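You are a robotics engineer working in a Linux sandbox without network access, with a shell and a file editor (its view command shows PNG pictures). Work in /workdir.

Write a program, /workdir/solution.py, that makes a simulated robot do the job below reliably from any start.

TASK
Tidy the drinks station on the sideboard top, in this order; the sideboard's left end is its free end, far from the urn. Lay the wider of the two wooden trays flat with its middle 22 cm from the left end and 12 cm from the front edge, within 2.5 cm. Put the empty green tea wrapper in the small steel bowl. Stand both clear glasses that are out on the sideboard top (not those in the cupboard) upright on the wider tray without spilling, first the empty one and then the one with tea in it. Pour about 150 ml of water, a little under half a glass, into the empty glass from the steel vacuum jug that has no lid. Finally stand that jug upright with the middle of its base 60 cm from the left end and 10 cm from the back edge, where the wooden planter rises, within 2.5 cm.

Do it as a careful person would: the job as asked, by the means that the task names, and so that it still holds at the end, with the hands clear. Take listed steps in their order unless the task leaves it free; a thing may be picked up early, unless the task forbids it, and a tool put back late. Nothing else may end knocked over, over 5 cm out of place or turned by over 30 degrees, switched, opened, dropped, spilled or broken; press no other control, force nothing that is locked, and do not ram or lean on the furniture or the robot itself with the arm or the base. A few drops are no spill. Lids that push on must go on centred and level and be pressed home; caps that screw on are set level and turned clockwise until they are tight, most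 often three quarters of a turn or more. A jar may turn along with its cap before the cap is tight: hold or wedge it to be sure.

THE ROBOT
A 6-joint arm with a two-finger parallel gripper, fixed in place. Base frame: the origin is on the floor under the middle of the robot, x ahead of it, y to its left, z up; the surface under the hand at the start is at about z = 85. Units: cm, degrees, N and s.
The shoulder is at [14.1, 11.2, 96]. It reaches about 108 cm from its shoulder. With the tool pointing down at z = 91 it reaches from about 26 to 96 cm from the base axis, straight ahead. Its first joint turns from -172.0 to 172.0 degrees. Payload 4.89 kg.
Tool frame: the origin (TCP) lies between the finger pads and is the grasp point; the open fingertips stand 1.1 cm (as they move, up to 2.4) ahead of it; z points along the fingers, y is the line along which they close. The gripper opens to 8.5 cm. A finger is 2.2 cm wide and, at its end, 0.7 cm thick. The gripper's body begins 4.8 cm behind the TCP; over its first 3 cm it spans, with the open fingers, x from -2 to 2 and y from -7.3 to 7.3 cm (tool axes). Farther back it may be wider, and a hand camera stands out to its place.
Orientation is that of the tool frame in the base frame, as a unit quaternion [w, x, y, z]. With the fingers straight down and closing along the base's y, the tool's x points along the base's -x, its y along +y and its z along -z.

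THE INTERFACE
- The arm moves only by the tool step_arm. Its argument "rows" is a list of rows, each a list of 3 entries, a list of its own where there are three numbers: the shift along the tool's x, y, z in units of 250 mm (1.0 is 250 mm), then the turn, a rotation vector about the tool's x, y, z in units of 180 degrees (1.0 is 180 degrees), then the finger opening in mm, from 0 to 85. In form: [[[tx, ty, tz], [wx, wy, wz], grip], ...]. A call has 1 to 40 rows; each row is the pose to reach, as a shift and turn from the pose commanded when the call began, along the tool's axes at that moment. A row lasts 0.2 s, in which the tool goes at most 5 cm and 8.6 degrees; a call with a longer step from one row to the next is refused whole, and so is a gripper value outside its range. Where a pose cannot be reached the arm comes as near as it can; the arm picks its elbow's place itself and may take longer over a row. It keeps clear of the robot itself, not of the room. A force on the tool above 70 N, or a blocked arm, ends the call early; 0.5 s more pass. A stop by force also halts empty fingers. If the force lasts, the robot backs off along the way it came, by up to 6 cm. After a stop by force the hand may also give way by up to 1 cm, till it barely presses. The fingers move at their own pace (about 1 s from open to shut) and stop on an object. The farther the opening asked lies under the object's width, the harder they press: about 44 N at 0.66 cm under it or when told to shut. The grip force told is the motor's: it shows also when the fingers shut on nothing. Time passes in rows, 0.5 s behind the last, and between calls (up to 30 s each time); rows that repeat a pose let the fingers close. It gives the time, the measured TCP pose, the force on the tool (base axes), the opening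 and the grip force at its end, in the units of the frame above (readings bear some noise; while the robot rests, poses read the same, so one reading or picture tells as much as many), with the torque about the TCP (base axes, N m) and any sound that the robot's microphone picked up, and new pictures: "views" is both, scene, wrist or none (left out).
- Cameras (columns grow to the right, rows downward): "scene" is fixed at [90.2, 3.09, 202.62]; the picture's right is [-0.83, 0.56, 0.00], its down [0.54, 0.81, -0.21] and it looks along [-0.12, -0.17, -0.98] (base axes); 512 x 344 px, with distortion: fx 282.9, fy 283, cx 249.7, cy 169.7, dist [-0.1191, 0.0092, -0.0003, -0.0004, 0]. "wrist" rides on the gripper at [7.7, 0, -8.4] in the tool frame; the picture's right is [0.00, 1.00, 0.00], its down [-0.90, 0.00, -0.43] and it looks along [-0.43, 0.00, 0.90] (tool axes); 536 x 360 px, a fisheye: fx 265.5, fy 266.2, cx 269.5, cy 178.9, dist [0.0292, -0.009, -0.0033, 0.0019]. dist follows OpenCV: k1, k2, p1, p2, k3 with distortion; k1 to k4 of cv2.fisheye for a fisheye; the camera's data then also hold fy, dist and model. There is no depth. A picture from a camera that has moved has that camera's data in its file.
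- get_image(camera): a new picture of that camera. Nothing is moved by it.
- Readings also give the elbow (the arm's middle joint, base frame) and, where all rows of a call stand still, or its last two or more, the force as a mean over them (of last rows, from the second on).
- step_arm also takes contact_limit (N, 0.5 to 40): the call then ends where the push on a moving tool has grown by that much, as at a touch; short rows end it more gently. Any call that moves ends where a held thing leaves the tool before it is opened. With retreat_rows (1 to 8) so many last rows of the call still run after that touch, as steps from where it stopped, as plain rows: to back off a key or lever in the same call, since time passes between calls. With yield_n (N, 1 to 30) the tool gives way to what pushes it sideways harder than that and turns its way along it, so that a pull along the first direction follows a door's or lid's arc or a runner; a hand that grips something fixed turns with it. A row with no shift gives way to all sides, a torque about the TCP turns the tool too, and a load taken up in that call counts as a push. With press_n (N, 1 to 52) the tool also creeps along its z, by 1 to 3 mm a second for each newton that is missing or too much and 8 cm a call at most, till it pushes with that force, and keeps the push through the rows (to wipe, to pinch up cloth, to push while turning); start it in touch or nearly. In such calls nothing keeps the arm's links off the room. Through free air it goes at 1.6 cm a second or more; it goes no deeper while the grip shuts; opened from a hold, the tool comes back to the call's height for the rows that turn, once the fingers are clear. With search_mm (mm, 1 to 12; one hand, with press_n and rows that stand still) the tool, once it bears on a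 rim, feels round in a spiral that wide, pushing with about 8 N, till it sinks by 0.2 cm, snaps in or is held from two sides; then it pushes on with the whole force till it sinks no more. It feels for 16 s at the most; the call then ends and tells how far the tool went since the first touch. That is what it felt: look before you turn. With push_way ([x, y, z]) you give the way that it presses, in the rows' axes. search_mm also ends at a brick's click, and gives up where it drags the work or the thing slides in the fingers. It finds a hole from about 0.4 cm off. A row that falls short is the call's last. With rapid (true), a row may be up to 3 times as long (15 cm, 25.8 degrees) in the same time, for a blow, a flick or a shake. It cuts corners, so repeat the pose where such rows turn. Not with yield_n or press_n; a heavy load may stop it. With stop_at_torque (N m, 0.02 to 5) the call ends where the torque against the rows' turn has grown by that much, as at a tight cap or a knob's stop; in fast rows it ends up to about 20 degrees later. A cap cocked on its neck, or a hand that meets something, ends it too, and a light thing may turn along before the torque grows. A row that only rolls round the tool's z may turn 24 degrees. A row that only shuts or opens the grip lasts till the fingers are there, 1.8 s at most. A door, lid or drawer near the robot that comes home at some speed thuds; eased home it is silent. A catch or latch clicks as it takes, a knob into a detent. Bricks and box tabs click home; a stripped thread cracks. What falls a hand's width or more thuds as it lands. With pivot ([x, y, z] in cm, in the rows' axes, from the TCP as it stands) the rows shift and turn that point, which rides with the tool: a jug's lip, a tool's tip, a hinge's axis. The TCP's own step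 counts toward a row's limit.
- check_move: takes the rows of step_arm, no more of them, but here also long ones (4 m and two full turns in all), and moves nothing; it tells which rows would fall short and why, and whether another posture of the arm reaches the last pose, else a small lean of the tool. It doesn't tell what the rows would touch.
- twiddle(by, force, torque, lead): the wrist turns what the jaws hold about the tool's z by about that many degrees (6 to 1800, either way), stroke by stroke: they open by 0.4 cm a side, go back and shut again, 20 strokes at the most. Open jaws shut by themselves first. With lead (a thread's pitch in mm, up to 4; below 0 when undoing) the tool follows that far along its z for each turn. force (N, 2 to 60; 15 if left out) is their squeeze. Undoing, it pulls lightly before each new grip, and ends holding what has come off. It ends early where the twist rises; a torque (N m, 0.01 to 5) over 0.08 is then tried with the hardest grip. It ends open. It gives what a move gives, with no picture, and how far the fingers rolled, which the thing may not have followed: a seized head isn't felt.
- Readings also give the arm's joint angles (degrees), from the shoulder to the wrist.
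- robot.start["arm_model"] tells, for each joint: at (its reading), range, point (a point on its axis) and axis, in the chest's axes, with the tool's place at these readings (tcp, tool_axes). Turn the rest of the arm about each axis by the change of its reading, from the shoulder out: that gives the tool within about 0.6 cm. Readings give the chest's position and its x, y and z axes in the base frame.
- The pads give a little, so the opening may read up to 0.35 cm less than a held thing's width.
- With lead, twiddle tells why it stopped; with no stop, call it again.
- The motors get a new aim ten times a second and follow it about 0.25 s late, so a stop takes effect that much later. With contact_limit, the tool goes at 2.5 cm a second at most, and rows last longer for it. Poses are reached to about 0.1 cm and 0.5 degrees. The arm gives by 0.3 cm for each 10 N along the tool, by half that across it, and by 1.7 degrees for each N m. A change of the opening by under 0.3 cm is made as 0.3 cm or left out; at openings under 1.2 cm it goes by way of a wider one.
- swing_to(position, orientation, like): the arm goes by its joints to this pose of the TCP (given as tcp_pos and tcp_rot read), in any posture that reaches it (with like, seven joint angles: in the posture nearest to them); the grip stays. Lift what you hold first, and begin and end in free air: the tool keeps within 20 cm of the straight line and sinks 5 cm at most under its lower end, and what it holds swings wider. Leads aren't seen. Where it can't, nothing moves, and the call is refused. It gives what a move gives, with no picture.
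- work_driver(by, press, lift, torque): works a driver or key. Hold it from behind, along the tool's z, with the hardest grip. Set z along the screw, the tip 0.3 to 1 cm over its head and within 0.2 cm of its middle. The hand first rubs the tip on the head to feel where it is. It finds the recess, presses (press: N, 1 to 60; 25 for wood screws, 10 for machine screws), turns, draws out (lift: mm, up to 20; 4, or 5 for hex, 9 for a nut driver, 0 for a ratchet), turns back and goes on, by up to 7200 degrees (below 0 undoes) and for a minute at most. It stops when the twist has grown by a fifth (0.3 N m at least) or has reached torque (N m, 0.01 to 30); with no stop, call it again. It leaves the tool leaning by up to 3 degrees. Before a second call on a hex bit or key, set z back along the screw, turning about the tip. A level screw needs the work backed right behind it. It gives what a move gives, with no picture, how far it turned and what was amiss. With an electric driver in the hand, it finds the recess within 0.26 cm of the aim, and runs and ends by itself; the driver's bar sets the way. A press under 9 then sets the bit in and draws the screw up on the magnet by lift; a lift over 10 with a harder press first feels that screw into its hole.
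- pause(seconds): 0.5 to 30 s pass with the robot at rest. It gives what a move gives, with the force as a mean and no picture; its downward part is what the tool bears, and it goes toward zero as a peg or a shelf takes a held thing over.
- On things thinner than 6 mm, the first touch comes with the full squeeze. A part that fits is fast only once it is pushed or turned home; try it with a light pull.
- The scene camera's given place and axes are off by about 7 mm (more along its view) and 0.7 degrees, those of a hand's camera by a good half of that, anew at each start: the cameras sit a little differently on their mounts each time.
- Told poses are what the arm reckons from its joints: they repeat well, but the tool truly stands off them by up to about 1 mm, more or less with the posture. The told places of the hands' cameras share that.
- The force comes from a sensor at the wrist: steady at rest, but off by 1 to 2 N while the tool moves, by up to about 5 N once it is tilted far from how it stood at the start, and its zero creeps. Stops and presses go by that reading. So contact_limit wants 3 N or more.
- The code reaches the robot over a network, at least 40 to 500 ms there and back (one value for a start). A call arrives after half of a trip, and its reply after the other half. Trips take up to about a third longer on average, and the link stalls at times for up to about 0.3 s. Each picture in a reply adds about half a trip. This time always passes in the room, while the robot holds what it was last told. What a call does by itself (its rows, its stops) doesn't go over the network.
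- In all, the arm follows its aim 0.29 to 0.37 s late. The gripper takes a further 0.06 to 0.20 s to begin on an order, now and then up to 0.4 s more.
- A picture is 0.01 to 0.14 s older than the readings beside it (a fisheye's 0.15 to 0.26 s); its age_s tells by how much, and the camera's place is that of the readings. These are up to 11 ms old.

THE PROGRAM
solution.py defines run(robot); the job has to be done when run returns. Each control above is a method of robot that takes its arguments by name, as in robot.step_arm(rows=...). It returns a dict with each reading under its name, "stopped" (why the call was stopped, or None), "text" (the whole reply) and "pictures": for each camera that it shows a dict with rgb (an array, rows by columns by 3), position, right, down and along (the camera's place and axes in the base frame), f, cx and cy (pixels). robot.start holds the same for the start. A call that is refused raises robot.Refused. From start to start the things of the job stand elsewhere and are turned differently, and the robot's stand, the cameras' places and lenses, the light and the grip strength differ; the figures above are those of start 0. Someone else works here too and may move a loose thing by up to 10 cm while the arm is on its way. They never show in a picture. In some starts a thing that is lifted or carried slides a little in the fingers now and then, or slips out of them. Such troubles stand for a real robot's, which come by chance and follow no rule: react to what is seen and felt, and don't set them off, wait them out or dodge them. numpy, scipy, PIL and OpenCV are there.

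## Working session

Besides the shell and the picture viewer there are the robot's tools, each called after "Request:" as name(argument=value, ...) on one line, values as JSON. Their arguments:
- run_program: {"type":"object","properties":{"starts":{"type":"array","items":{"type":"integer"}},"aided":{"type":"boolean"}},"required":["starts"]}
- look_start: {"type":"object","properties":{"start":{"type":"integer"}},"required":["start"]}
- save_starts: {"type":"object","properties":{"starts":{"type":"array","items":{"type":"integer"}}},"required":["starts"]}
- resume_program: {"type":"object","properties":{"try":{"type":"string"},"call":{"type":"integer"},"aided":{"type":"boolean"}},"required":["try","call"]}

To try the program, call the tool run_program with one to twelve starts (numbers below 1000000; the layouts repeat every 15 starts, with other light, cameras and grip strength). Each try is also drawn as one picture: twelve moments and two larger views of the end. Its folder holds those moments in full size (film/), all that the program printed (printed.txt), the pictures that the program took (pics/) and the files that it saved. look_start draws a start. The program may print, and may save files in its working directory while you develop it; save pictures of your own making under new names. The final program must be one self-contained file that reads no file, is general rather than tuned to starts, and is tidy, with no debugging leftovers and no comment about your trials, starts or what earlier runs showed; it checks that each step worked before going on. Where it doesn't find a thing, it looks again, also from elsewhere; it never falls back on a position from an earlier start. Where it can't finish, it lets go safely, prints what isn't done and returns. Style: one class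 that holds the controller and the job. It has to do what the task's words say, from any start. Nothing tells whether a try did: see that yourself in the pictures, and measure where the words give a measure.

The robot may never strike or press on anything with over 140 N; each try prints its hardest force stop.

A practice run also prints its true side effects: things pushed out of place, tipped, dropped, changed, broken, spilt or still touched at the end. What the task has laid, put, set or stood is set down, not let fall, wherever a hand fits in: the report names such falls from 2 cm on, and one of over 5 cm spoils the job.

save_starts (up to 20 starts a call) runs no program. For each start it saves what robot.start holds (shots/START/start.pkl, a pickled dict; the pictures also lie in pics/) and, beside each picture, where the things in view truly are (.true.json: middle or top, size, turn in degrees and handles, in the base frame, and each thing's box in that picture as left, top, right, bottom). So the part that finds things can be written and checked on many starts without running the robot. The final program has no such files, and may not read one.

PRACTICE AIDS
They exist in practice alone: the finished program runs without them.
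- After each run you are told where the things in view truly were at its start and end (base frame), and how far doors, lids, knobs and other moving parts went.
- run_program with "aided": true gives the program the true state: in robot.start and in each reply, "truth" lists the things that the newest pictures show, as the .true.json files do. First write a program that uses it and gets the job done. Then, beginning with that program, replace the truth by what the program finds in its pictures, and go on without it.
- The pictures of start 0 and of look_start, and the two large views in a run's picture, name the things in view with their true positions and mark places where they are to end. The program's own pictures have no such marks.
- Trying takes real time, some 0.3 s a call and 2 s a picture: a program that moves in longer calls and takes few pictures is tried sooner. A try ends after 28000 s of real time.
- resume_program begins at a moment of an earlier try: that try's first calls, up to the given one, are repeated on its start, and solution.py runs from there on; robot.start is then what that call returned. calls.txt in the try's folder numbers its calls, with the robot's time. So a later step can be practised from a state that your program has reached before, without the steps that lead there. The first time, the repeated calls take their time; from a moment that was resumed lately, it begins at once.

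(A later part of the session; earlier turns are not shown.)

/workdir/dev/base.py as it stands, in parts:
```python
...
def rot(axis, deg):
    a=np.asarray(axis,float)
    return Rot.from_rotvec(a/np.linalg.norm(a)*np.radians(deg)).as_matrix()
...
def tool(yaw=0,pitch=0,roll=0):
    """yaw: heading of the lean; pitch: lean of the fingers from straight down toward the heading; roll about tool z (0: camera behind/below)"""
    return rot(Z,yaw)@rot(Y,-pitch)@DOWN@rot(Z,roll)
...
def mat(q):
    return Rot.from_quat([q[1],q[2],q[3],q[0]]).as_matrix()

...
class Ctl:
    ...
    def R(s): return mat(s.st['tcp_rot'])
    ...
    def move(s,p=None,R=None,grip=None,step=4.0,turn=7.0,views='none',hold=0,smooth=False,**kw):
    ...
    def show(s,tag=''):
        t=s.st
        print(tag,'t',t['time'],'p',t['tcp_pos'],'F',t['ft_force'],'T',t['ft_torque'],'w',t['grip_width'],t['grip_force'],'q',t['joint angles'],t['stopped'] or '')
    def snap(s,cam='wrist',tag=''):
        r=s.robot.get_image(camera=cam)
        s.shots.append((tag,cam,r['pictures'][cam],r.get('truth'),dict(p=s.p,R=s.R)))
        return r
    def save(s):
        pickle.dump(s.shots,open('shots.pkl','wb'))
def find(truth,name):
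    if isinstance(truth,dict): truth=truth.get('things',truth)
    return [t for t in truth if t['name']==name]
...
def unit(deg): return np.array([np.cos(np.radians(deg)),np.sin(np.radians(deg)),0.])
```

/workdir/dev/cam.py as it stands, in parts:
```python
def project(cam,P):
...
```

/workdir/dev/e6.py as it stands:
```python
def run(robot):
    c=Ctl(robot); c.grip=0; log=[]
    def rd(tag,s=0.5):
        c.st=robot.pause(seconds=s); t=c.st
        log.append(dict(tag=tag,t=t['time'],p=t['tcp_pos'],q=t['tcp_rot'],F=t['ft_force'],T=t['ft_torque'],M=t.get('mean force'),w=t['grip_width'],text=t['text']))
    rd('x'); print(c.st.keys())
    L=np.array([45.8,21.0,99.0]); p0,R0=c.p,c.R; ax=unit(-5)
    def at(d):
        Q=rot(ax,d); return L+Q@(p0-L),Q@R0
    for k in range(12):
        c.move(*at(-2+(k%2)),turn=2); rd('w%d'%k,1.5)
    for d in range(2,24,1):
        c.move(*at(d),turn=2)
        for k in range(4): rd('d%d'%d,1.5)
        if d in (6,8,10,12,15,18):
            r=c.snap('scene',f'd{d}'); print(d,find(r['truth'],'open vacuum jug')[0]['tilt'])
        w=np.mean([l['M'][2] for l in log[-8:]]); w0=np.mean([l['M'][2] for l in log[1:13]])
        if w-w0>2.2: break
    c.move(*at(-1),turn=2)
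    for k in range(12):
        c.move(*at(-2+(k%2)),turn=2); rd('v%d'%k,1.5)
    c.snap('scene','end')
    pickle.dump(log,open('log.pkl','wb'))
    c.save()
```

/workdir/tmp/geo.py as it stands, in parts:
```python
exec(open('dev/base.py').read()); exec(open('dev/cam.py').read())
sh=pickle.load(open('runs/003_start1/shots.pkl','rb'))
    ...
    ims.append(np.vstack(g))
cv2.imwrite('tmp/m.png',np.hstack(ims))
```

```bash
cd /workdir; cat > tmp/lg.py <<'E'
exec(open('dev/base.py').read())
import sys,glob
np.set_printoptions(precision=3)
log=pickle.load(open(glob.glob('runs/%s*/log.pkl'%sys.argv[1])[0],'rb'))
F=np.array([l['F'] for l in log]);T=np.array([l['T'] for l in log]);M=np.array([l['M'] for l in log]);R=np.array([mat(l['q']) for l in log])
tags=[l['tag'] for l in log]
for L in (11,12,13,14,15,16,17):
    S=T+np.cross(R[:,:,2]*L/100,F)
    same=[i for i in range(1,len(log)) if tags[i]==tags[i-1]]
    print(L,np.std(S[same]-S[np.array(same)-1],0)/1.414, S[1:13].std(0))
S=T+np.cross(R[:,:,2]*0.14,F)
print('M w',M[1:13].mean(0),M[1:13].std(0),'v',M[-12:].mean(0),M[-12:].std(0)); print('S',S[1:13].mean(0),S[-12:].mean(0),S[-12:].std(0))
for t in dict.fromkeys(tags):
    i=[k for k in range(len(log)) if tags[k]==t]
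    print(t,log[i[0]]['t'],M[i,2],S[i,0],S[i,1],log[i[-1]]['w'])
print(set(x.split(':')[0] for l in log for x in l['text'].split('\n')))
E
python3 tmp/lg.py 010
```

```text
11 [0.01  0.009 0.008] [0.012 0.013 0.016]
12 [0.01  0.008 0.007] [0.011 0.012 0.014]
13 [0.009 0.008 0.006] [0.011 0.012 0.013]
14 [0.009 0.008 0.006] [0.011 0.012 0.011]
15 [0.009 0.008 0.006] [0.012 0.012 0.011]
16 [0.009 0.009 0.007] [0.013 0.013 0.011]
17 [0.01  0.009 0.008] [0.014 0.014 0.011]
M w [ -1.92    0.141 -11.015] [0.158 0.31  0.198] v [-1.746  0.527 -7.882] [0.205 0.339 0.289]
S [-1.791  1.288 -0.05 ] [-1.244  0.876 -0.039] [0.008 0.013 0.013]
x 398.9 [-11.32] [-1.806] [1.292] 1.77
w0 403.1 [-10.9] [-1.8] [1.273] 1.8
w1 407.1 [-11.3] [-1.778] [1.291] 1.8
w2 411.1 [-10.81] [-1.792] [1.287] 1.8
w3 415.0 [-11.12] [-1.808] [1.271] 1.8
w4 418.9 [-10.94] [-1.772] [1.271] 1.8
w5 422.8 [-11.05] [-1.807] [1.288] 1.8
w6 426.6 [-10.88] [-1.795] [1.288] 1.8
w7 430.5 [-10.9] [-1.788] [1.304] 1.8
w8 434.4 [-10.76] [-1.782] [1.308] 1.8
w9 438.2 [-11.13] [-1.798] [1.284] 1.8
w10 442.1 [-10.93] [-1.777] [1.288] 1.8
w11 446.0 [-11.46] [-1.799] [1.3] 1.8
d2 450.0 [-11.17 -11.15 -11.16 -11.17] [-1.833 -1.825 -1.82  -1.822] [1.324 1.322 1.306 1.307] 1.8
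d3 461.5 [-10.8  -10.81 -10.8  -10.83] [-1.873 -1.868 -1.876 -1.865] [1.289 1.265 1.275 1.287] 1.84
d4 472.8 [-11.29 -11.24 -11.26 -11.23] [-1.849 -1.84  -1.842 -1.838] [1.316 1.314 1.313 1.326] 1.84
d5 484.2 [-11.14 -11.12 -11.14 -11.14] [-1.872 -1.863 -1.868 -1.864] [1.305 1.305 1.307 1.293] 1.84
d6 495.6 [-11.21 -11.2  -11.21 -11.22] [-1.875 -1.887 -1.875 -1.879] [1.299 1.297 1.299 1.315] 1.84
d7 507.9 [-11.54 -11.55 -11.56 -11.57] [-1.885 -1.877 -1.891 -1.89 ] [1.293 1.291 1.299 1.299] 1.84
d8 519.4 [-10.76 -10.79 -10.79 -10.81] [-1.866 -1.879 -1.871 -1.874] [1.324 1.331 1.327 1.318] 1.89
d9 531.5 [-11.68 -11.56 -11.53 -11.5 ] [-1.87  -1.861 -1.854 -1.85 ] [1.301 1.29  1.296 1.283] 1.89
d10 543.0 [-10.42 -10.33 -10.26 -10.23] [-1.827 -1.796 -1.781 -1.793] [1.275 1.249 1.24  1.24 ] 1.89
d11 555.1 [-10.52 -10.38 -10.26 -10.21] [-1.737 -1.722 -1.7   -1.682] [1.232 1.199 1.189 1.187] 1.89
d12 566.4 [-9.76 -9.61 -9.49 -9.47] [-1.672 -1.641 -1.632 -1.607] [1.144 1.111 1.116 1.089] 1.89
d13 578.5 [-9.46 -9.26 -9.16 -9.05] [-1.542 -1.516 -1.534 -1.488] [1.031 1.026 1.014 1.002] 1.89
d14 589.9 [-9.   -8.89 -8.82 -8.8 ] [-1.482 -1.476 -1.465 -1.455] [0.986 0.978 0.969 0.962] 1.89
d15 601.5 [-8.02 -7.88 -7.78 -7.77] [-1.42  -1.39  -1.386 -1.378] [0.952 0.942 0.932 0.916] 1.89
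v0 616.6 [-7.39] [-1.221] [0.868] 1.77
v1 620.5 [-8.03] [-1.24] [0.879] 1.77
v2 624.4 [-7.61] [-1.246] [0.847] 1.77
v3 628.3 [-7.85] [-1.244] [0.877] 1.77
v4 632.4 [-7.4] [-1.249] [0.863] 1.77
v5 636.2 [-7.82] [-1.249] [0.881] 1.77
v6 640.0 [-7.73] [-1.238] [0.874] 1.72
v7 643.9 [-8.14] [-1.248] [0.892] 1.72
v8 647.7 [-8.07] [-1.247] [0.901] 1.72
v9 651.6 [-8.3] [-1.247] [0.875] 1.72
v10 655.4 [-8.06] [-1.246] [0.871] 1.72
v11 659.4 [-8.19] [-1.249] [0.889] 1.72
{'tcp_rot', 'mean force', 'time', 'grip_width', 'joint angles', 'chest position', 'ft_force', 'chest axes', 'ft_torque', 'grip_force', 'tcp_pos', 'elbow'}
```

```bash
cd /workdir && cat > tmp/z.py <<'E'
exec(open('dev/base.py').read()); exec(open('dev/cam.py').read())
sh=pickle.load(open('runs/010_start1/shots.pkl','rb'))
S=[s for s in sh if s[1]=='scene']
ims=[]
for s in S:
    u,v=project(s[2],[45,20,90]).astype(int)
    im=s[2]['rgb'][v-35:v+25,u-35:u+45,::-1]; im=cv2.resize(im,None,fx=6,fy=6,interpolation=cv2.INTER_CUBIC); im=(255*(im/255.)**.7).astype(np.uint8)
    j=find(s[3],'open vacuum jug')[0]; print(s[0],j)
    cv2.putText(im,s[0],(5,20),0,0.6,(0,255,255),1); ims.append(im)
cv2.imwrite('tmp/m.png',np.vstack([np.hstack(ims[:3]),np.hstack(ims[3:6])]))
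E
python3 tmp/z.py; python3 -c "
import cv2; print(cv2.imread('runs/010_start1/film.png').shape)"
```

```text
d6 {'name': 'open vacuum jug', 'centre': [47.3, 35.4, 107.1], 'size': [18.2, 13.3, 29.8], 'yaw': 131.0, 'tilt': 86, 'foot_top_z': [96.7, 117.6], 'handles': [[46.8, 29.9, 115.8]]}
d8 {'name': 'open vacuum jug', 'centre': [47.3, 35.0, 107.6], 'size': [18.2, 13.3, 29.8], 'yaw': 149.0, 'tilt': 88, 'foot_top_z': [97.5, 117.7], 'handles': [[46.7, 29.3, 116.1]]}
d10 {'name': 'open vacuum jug', 'centre': [47.2, 34.7, 108.0], 'size': [18.2, 13.3, 29.8], 'yaw': 175.0, 'tilt': 90, 'foot_top_z': [98.4, 117.7], 'handles': [[46.6, 28.6, 116.3]]}
d12 {'name': 'open vacuum jug', 'centre': [47.2, 34.4, 108.6], 'size': [18.2, 13.3, 29.8], 'yaw': -162.0, 'tilt': 91, 'foot_top_z': [98.7, 118.5], 'handles': [[46.6, 28.1, 116.7]]}
d15 {'name': 'open vacuum jug', 'centre': [47.1, 33.9, 109.2], 'size': [18.2, 13.3, 29.8], 'yaw': -132.0, 'tilt': 95, 'foot_top_z': [98.5, 120.0], 'handles': [[46.5, 27.2, 116.9]]}
end {'name': 'open vacuum jug', 'centre': [47.3, 36.7, 105.5], 'size': [18.2, 13.3, 29.8], 'yaw': 108.0, 'tilt': 81, 'foot_top_z': [94.0, 117.0], 'handles': [[47.0, 31.9, 114.5]]}
(1000, 1280, 3)
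```

View /workdir/tmp/m.png

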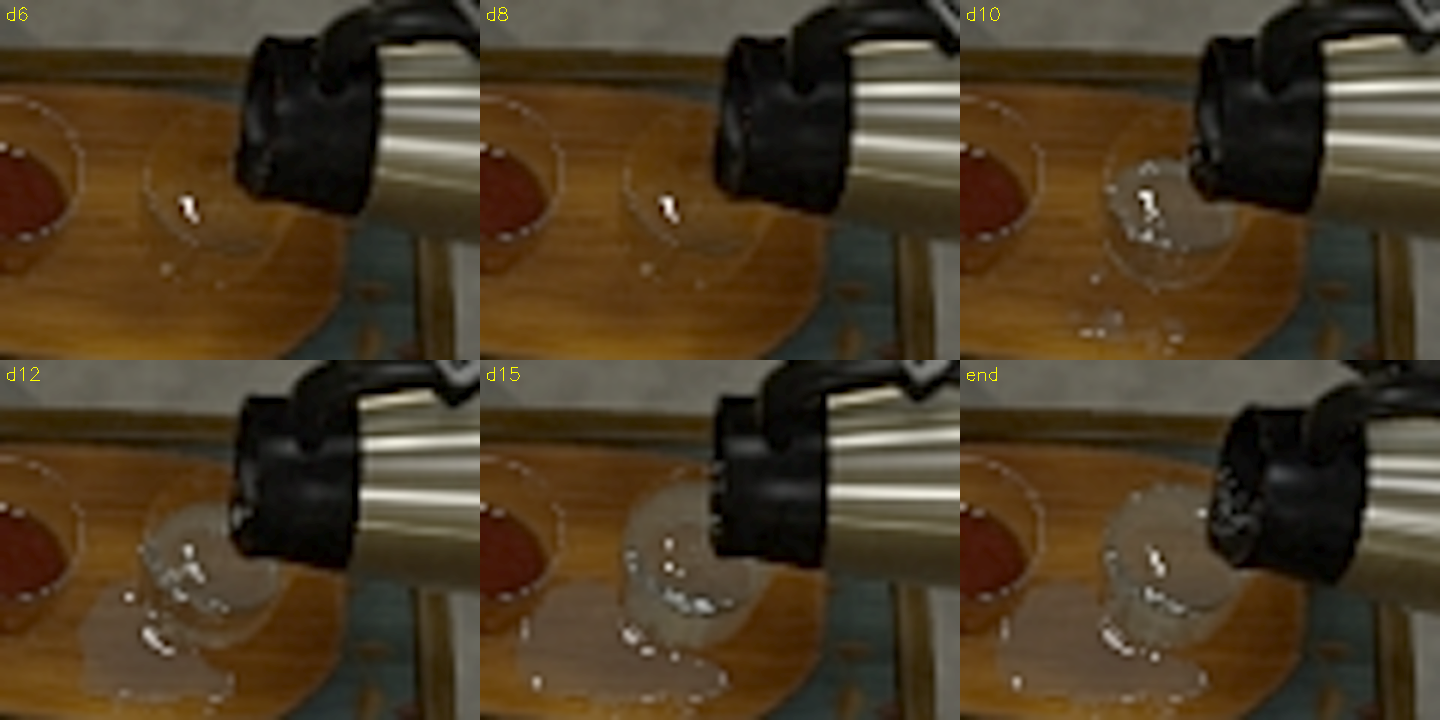

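View /workdir/runs/010_start1/film.png

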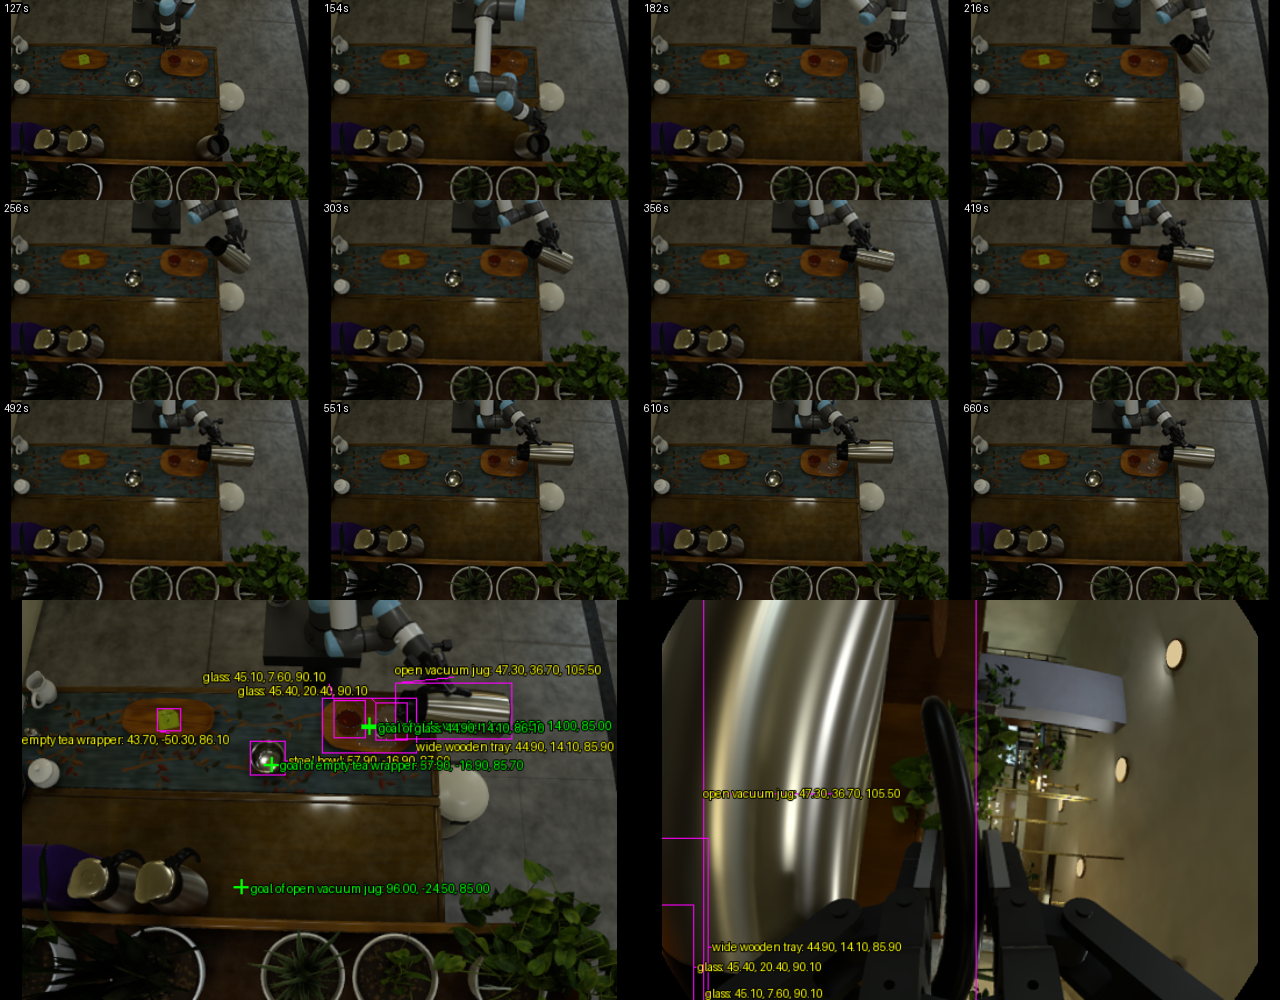

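```bash
cd /workdir && cat > dev/survey.py <<'E'
def run(robot):
    c=Ctl(robot); T=list(robot.start['truth'])
    c.shots.append(('start','scene',robot.start['pictures']['scene'],T,dict(p=c.p,R=c.R)))
    top=np.array(find(T,'sideboard top')[0]['top']); f=top[0]-37.2; l=top[1]+98.2
    def go(tag,p,R,grip=None,snap=True):
        c.move(p,R,grip=grip,step=4.8,turn=8,hold=1)
        if np.linalg.norm(c.p-p)>0.5: c.show('short '+tag)
        if snap: c.snap('wrist',tag)
    def cur(name):
        for s in c.shots[::-1]:
            t=find(s[3],name)
            if len(t)==len(find(T,name)): return t
    go('front',[f+9,l-55,116],tool(0,-5))
    go('corner',[f+9,l-15,116],tool(0,-5))
    go('back',[f+42,l-25,118],tool(0,5))
    t=np.array(cur('wide wooden tray')[0]['centre'])
    go('trayhover',[t[0]-2,t[1],102],tool(17,0))
    j=cur('open vacuum jug')[0]; sp=j['yaw']-180; base=np.array(j['centre'])+unit(sp)*2.45; base[2]=85
    go('jugfront',base+[-27,-4,33],tool(8,35))
    go('jugmid',base+[-22,-15,30],tool(38,42))
    R=rot(Z,sp)@rot(Y,-6)@tool(90,50); p=base+rot(Z,sp)@[-10.6,0,19]
    go('jugpre',p-R[:,2]*11,R,grip=38)
    go('x',[f+40,l-35,116],tool(0,10),grip=85,snap=False)
    go('gl1',[f+36,l-60,110],tool(0,10))
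    go('gl2',[f+36,l-80,110],tool(-20,10))
    for k,g in enumerate(sorted(cur('glass'),key=lambda g:g['centre'][1])):
        b=np.array(g['centre']); b[2]=85; yaw=-25
        R=rot(Z,yaw)@rot(X,5)@tool(0,20); p=b+unit(yaw-90)*4.5+[0,0,8.2]
        go(f'g{k}hi',p-R[:,2]*13,R,grip=40); go(f'g{k}lo',p-R[:,2]*4.5,R); go('x',p-R[:,2]*12,R,snap=False)
    b=np.array(cur('steel bowl')[0]['centre']); go('bowl',[b[0],b[1],101],tool(0,0),grip=85)
    w=np.array(cur('empty tea wrapper')[0]['centre']); go('wrapper',[w[0],w[1],99],tool(0,0))
    c.save()
E
cat dev/base.py dev/survey.py > solution.py
```

```text
(no output)
```

Request:
run_program(starts=[0,2,3,4,5,6], aided=true)

```text
start 0: the program ran to its end; ended at 39 s after 33 calls; force stops 0; side effects: none; picture: runs/011_start0/film.png
truly, at the start (base frame, cm): wide wooden tray middle [90.0, -1.3, 85.9], turned -163.0 degrees; sideboard top top [73.9, -67.5, 85.0], turned -90.0 degrees; empty tea wrapper middle [48.7, -55.3, 86.1], its own corners [[45.7, -54.0, 86.1], [46.4, -59.1, 86.0], [53.3, -57.4, 86.0], [51.6, -50.9, 86.2]], 100% lying open; steel bowl middle [51.5, -22.2, 87.6], turned -49.0 degrees; glass middle [82.0, -49.1, 89.3], turned 9.0 degrees; glass middle [76.0, -26.2, 89.3], turned -41.0 degrees; open vacuum jug middle [102.0, 22.7, 99.9], turned 167.0 degrees; jug row's left end top [103.0, -29.5, 85.0], turned -90.0 degrees; torn wrapper scrap middle [51.5, -22.1, 85.5], its own corners [[50.5, -22.9, 85.6], [52.5, -23.5, 85.4], [52.0, -22.2, 85.5], [51.2, -20.3, 85.5]], 100% lying open
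truly, at the end (base frame, cm): wide wooden tray middle [90.0, -1.3, 85.9], turned -163.0 degrees; sideboard top top [73.9, -67.5, 85.0], turned -90.0 degrees; empty tea wrapper middle [48.7, -55.3, 86.1], its own corners [[45.7, -54.0, 86.1], [46.4, -59.1, 86.0], [53.3, -57.4, 86.0], [51.6, -50.9, 86.2]], 100% lying open; steel bowl middle [51.5, -22.2, 87.6], turned -49.0 degrees; glass middle [82.0, -49.1, 89.3], turned 9.0 degrees; glass middle [76.0, -26.2, 89.3], turned -41.0 degrees; open vacuum jug middle [102.0, 22.7, 99.9], turned 167.0 degrees; jug row's left end top [103.0, -29.5, 85.0], turned -90.0 degrees; narrow wooden tray middle [49.0, -55.0, 85.9], turned -90.0 degrees; sugar bowl lid middle [69.5, -91.5, 92.6], turned -90.0 degrees; sugar bowl middle [69.5, -91.5, 88.2], turned -90.0 degrees; milk jug middle [42.5, -97.5, 90.0], turned 0.0 degrees
truly, parts that move: tea jug lid turns from 0 (shut) to 78 (open) degrees: -0 at the start, -0 to -0 on the way, -0 at the end; water jug lid turns from 0 (shut) to 78 (open) degrees: -0 at the start, -0 to -0 on the way, -0 at the end

start 2: the program ran to its end; ended at 39 s after 33 calls; force stops 0; side effects: none; picture: runs/011_start2/film.png
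truly, at the start (base frame, cm): wide wooden tray middle [83.6, 3.3, 85.9], turned -163.0 degrees; sideboard top top [68.9, -62.5, 85.0], turned -90.0 degrees; empty tea wrapper middle [43.7, -50.3, 86.1], its own corners [[40.6, -49.0, 86.1], [41.4, -54.1, 86.0], [48.3, -52.4, 86.0], [46.6, -45.9, 86.2]], 100% lying open; steel bowl middle [61.8, -26.9, 87.6], turned -31.0 degrees; glass middle [84.8, -42.4, 89.3], turned -90.0 degrees; glass middle [79.0, -23.9, 89.3], turned 165.0 degrees; open vacuum jug middle [97.0, 27.7, 99.9], turned 167.0 degrees; jug row's left end top [98.0, -24.5, 85.0], turned -90.0 degrees
truly, at the end (base frame, cm): wide wooden tray middle [83.6, 3.3, 85.9], turned -163.0 degrees; sideboard top top [68.9, -62.5, 85.0], turned -90.0 degrees; empty tea wrapper middle [43.7, -50.3, 86.1], its own corners [[40.6, -49.0, 86.1], [41.4, -54.1, 86.0], [48.3, -52.4, 86.0], [46.6, -45.9, 86.2]], 100% lying open; steel bowl middle [61.8, -26.9, 87.6], turned -31.0 degrees; glass middle [84.8, -42.4, 89.3], turned -90.0 degrees; glass middle [79.0, -23.9, 89.3], turned 165.0 degrees; open vacuum jug middle [97.0, 27.7, 99.9], turned 167.0 degrees; jug row's left end top [98.0, -24.5, 85.0], turned -90.0 degrees; narrow wooden tray middle [44.0, -50.0, 85.9], turned -90.0 degrees; sugar bowl lid middle [64.5, -86.5, 92.6], turned -90.0 degrees; sugar bowl middle [64.5, -86.5, 88.2], turned -90.0 degrees; milk jug middle [37.5, -92.5, 90.0], turned 0.0 degrees
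truly, parts that move: tea jug lid turns from 0 (shut) to 78 (open) degrees: -0 at the start, -0 to -0 on the way, -0 at the end; water jug lid turns from 0 (shut) to 78 (open) degrees: -0 at the start, -0 to -0 on the way, -0 at the end

start 3: the program ran to its end; ended at 37 s after 33 calls; force stops 0; side effects: none; picture: runs/011_start3/film.png
truly, at the start (base frame, cm): wide wooden tray middle [85.8, 4.1, 85.9], turned -163.0 degrees; sideboard top top [68.9, -62.5, 85.0], turned -90.0 degrees; empty tea wrapper middle [43.7, -50.3, 86.1], its own corners [[40.6, -49.0, 86.1], [41.4, -54.1, 86.0], [48.3, -52.4, 86.0], [46.6, -45.9, 86.2]], 100% lying open; steel bowl middle [46.4, -21.9, 87.6], turned 177.0 degrees; glass middle [77.9, -52.8, 89.3], turned -101.0 degrees; glass middle [71.8, -22.0, 89.3], turned 6.0 degrees; open vacuum jug middle [97.0, 27.7, 99.9], turned 167.0 degrees; jug row's left end top [98.0, -24.5, 85.0], turned -90.0 degrees; torn wrapper scrap middle [46.5, -21.9, 85.5], its own corners [[46.6, -20.7, 85.6], [44.8, -21.8, 85.4], [46.0, -22.3, 85.5], [47.9, -23.0, 85.5]], 100% lying open; narrow wooden tray middle [44.0, -50.0, 85.9], turned -90.0 degrees
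truly, at the end (base frame, cm): wide wooden tray middle [85.8, 4.1, 85.9], turned -163.0 degrees; sideboard top top [68.9, -62.5, 85.0], turned -90.0 degrees; empty tea wrapper middle [43.7, -50.3, 86.1], its own corners [[40.6, -49.0, 86.1], [41.4, -54.1, 86.0], [48.3, -52.4, 86.0], [46.6, -45.9, 86.2]], 100% lying open; steel bowl middle [46.4, -21.9, 87.6], turned 177.0 degrees; glass middle [77.9, -52.8, 89.3], turned -101.0 degrees; glass middle [71.8, -22.0, 89.3], turned 6.0 degrees; open vacuum jug middle [97.0, 27.7, 99.9], turned 167.0 degrees; jug row's left end top [98.0, -24.5, 85.0], turned -90.0 degrees; narrow wooden tray middle [44.0, -50.0, 85.9], turned -90.0 degrees; sugar bowl lid middle [64.5, -86.5, 92.6], turned -90.0 degrees; sugar bowl middle [64.5, -86.5, 88.2], turned -90.0 degrees; milk jug middle [37.5, -92.5, 90.0], turned 0.0 degrees
truly, parts that move: tea jug lid turns from 0 (shut) to 78 (open) degrees: -0 at the start, -0 to -0 on the way, -0 at the end; water jug lid turns from 0 (shut) to 78 (open) degrees: -0 at the start, -0 to -0 on the way, -0 at the end

start 4: the program ran to its end; ended at 44 s after 33 calls; force stops 0; side effects: none; picture: runs/011_start4/film.png
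truly, at the start (base frame, cm): wide wooden tray middle [85.0, 8.5, 85.9], turned -163.0 degrees; sideboard top top [68.9, -57.5, 85.0], turned -90.0 degrees; empty tea wrapper middle [43.7, -45.3, 86.1], its own corners [[40.7, -44.0, 86.1], [41.4, -49.1, 86.0], [48.3, -47.4, 86.0], [46.6, -40.9, 86.2]], 100% lying open; steel bowl middle [51.0, -18.5, 87.6], turned 13.0 degrees; glass middle [77.9, -41.2, 89.3], turned 173.0 degrees; glass middle [68.9, -16.7, 89.3], turned -61.0 degrees; open vacuum jug middle [97.0, 32.7, 99.9], turned 167.0 degrees; jug row's left end top [98.0, -19.5, 85.0], turned -90.0 degrees; torn wrapper scrap middle [50.9, -18.5, 85.5], its own corners [[51.2, -19.7, 85.6], [52.6, -18.2, 85.4], [51.2, -18.0, 85.5], [49.2, -17.9, 85.5]], 100% lying open
truly, at the end (base frame, cm): wide wooden tray middle [85.0, 8.5, 85.9], turned -163.0 degrees; sideboard top top [68.9, -57.5, 85.0], turned -90.0 degrees; empty tea wrapper middle [43.7, -45.3, 86.1], its own corners [[40.7, -44.0, 86.1], [41.4, -49.1, 86.0], [48.3, -47.4, 86.0], [46.6, -40.9, 86.2]], 100% lying open; steel bowl middle [51.0, -18.5, 87.6], turned 13.0 degrees; glass middle [77.9, -41.2, 89.3], turned 173.0 degrees; glass middle [68.9, -16.7, 89.3], turned -61.0 degrees; open vacuum jug middle [97.0, 32.7, 99.9], turned 167.0 degrees; jug row's left end top [98.0, -19.5, 85.0], turned -90.0 degrees; narrow wooden tray middle [44.0, -45.0, 85.9], turned -90.0 degrees; sugar bowl lid middle [64.5, -81.5, 92.6], turned -90.0 degrees; sugar bowl middle [64.5, -81.5, 88.2], turned -90.0 degrees; milk jug middle [37.5, -87.5, 90.0], turned 0.0 degrees
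truly, parts that move: tea jug lid turns from 0 (shut) to 78 (open) degrees: -0 at the start, -0 to -0 on the way, -0 at the end; water jug lid turns from 0 (shut) to 78 (open) degrees: -0 at the start, -0 to -0 on the way, -0 at the end

start 5: the program ran to its end; ended at 41 s after 33 calls; force stops 0; side effects: none; picture: runs/011_start5/film.png
truly, at the start (base frame, cm): wide wooden tray middle [88.5, 8.8, 85.9], turned -163.0 degrees; sideboard top top [73.9, -57.5, 85.0], turned -90.0 degrees; empty tea wrapper middle [48.7, -45.3, 86.1], its own corners [[45.6, -44.0, 86.1], [46.4, -49.1, 86.0], [53.3, -47.4, 86.0], [51.6, -40.9, 86.2]], 100% lying open; steel bowl middle [54.3, -5.5, 87.6], turned 85.0 degrees; glass middle [82.4, -45.0, 89.3], turned -127.0 degrees; glass middle [80.0, -19.0, 89.3], turned -90.0 degrees; open vacuum jug middle [102.0, 32.7, 99.9], turned 167.0 degrees; jug row's left end top [103.0, -19.5, 85.0], turned -90.0 degrees
truly, at the end (base frame, cm): wide wooden tray middle [88.5, 8.8, 85.9], turned -163.0 degrees; sideboard top top [73.9, -57.5, 85.0], turned -90.0 degrees; empty tea wrapper middle [48.7, -45.3, 86.1], its own corners [[45.6, -44.0, 86.1], [46.4, -49.1, 86.0], [53.3, -47.4, 86.0], [51.6, -40.9, 86.2]], 100% lying open; steel bowl middle [54.3, -5.5, 87.6], turned 85.0 degrees; glass middle [82.4, -45.0, 89.3], turned -127.0 degrees; glass middle [80.0, -19.0, 89.3], turned -90.0 degrees; open vacuum jug middle [102.0, 32.7, 99.9], turned 167.0 degrees; jug row's left end top [103.0, -19.5, 85.0], turned -90.0 degrees; narrow wooden tray middle [49.0, -45.0, 85.9], turned -90.0 degrees; sugar bowl lid middle [69.5, -81.5, 92.6], turned -90.0 degrees; sugar bowl middle [69.5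, -81.5, 88.2], turned -90.0 degrees; milk jug middle [42.5, -87.5, 90.0], turned 0.0 degrees
truly, parts that move: tea jug lid turns from 0 (shut) to 78 (open) degrees: -0 at the start, -0 to -0 on the way, -0 at the end; water jug lid turns from 0 (shut) to 78 (open) degrees: -0 at the start, -0 to -0 on the way, -0 at the end

start 6: the program ran to its end; ended at 51 s after 33 calls; force stops 0; side effects: none; picture: runs/011_start6/film.png
truly, at the start (base frame, cm): wide wooden tray middle [83.6, 8.2, 85.9], turned -163.0 degrees; sideboard top top [68.9, -57.5, 85.0], turned -90.0 degrees; empty tea wrapper middle [43.7, -45.3, 86.1], its own corners [[40.6, -44.0, 86.1], [41.4, -49.1, 86.0], [48.3, -47.4, 86.0], [46.6, -40.9, 86.2]], 100% lying open; steel bowl middle [54.3, -18.8, 87.6], turned -79.0 degrees; glass middle [78.6, -35.9, 89.3], turned 169.0 degrees; glass middle [69.9, -17.7, 89.3], turned 0.0 degrees; open vacuum jug middle [97.0, 32.7, 99.9], turned 167.0 degrees; jug row's left end top [98.0, -19.5, 85.0], turned -90.0 degrees; torn wrapper scrap middle [54.3, -18.7, 85.5], its own corners [[53.1, -18.9, 85.6], [54.5, -20.4, 85.4], [54.7, -19.1, 85.5], [55.0, -17.1, 85.5]], 100% lying open
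truly, at the end (base frame, cm): wide wooden tray middle [83.6, 8.2, 85.9], turned -163.0 degrees; sideboard top top [68.9, -57.5, 85.0], turned -90.0 degrees; empty tea wrapper middle [43.7, -45.3, 86.1], its own corners [[40.6, -44.0, 86.1], [41.4, -49.1, 86.0], [48.3, -47.4, 86.0], [46.6, -40.9, 86.2]], 100% lying open; steel bowl middle [54.3, -18.8, 87.6], turned -79.0 degrees; glass middle [78.6, -35.9, 89.3], turned 169.0 degrees; glass middle [69.9, -17.7, 89.3], turned 0.0 degrees; open vacuum jug middle [97.0, 32.7, 99.9], turned 167.0 degrees; jug row's left end top [98.0, -19.5, 85.0], turned -90.0 degrees; narrow wooden tray middle [44.0, -45.0, 85.9], turned -90.0 degrees; sugar bowl lid middle [64.5, -81.5, 92.6], turned -90.0 degrees; sugar bowl middle [64.5, -81.5, 88.2], turned -90.0 degrees; milk jug middle [37.5, -87.5, 90.0], turned 0.0 degrees
truly, parts that move: tea jug lid turns from 0 (shut) to 78 (open) degrees: -0 at the start, -0 to -0 on the way, -0 at the end; water jug lid turns from 0 (shut) to 78 (open) degrees: -0 at the start, -0 to -0 on the way, -0 at the end
```

```bash
cd /workdir; ls runs
```

```text
002_start1
003_start1
004_start1
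005_start1
006_start1
007_start1
008_start1
009_start1
010_start1
011_start0
011_start2
011_start3
011_start4
011_start5
011_start6
```

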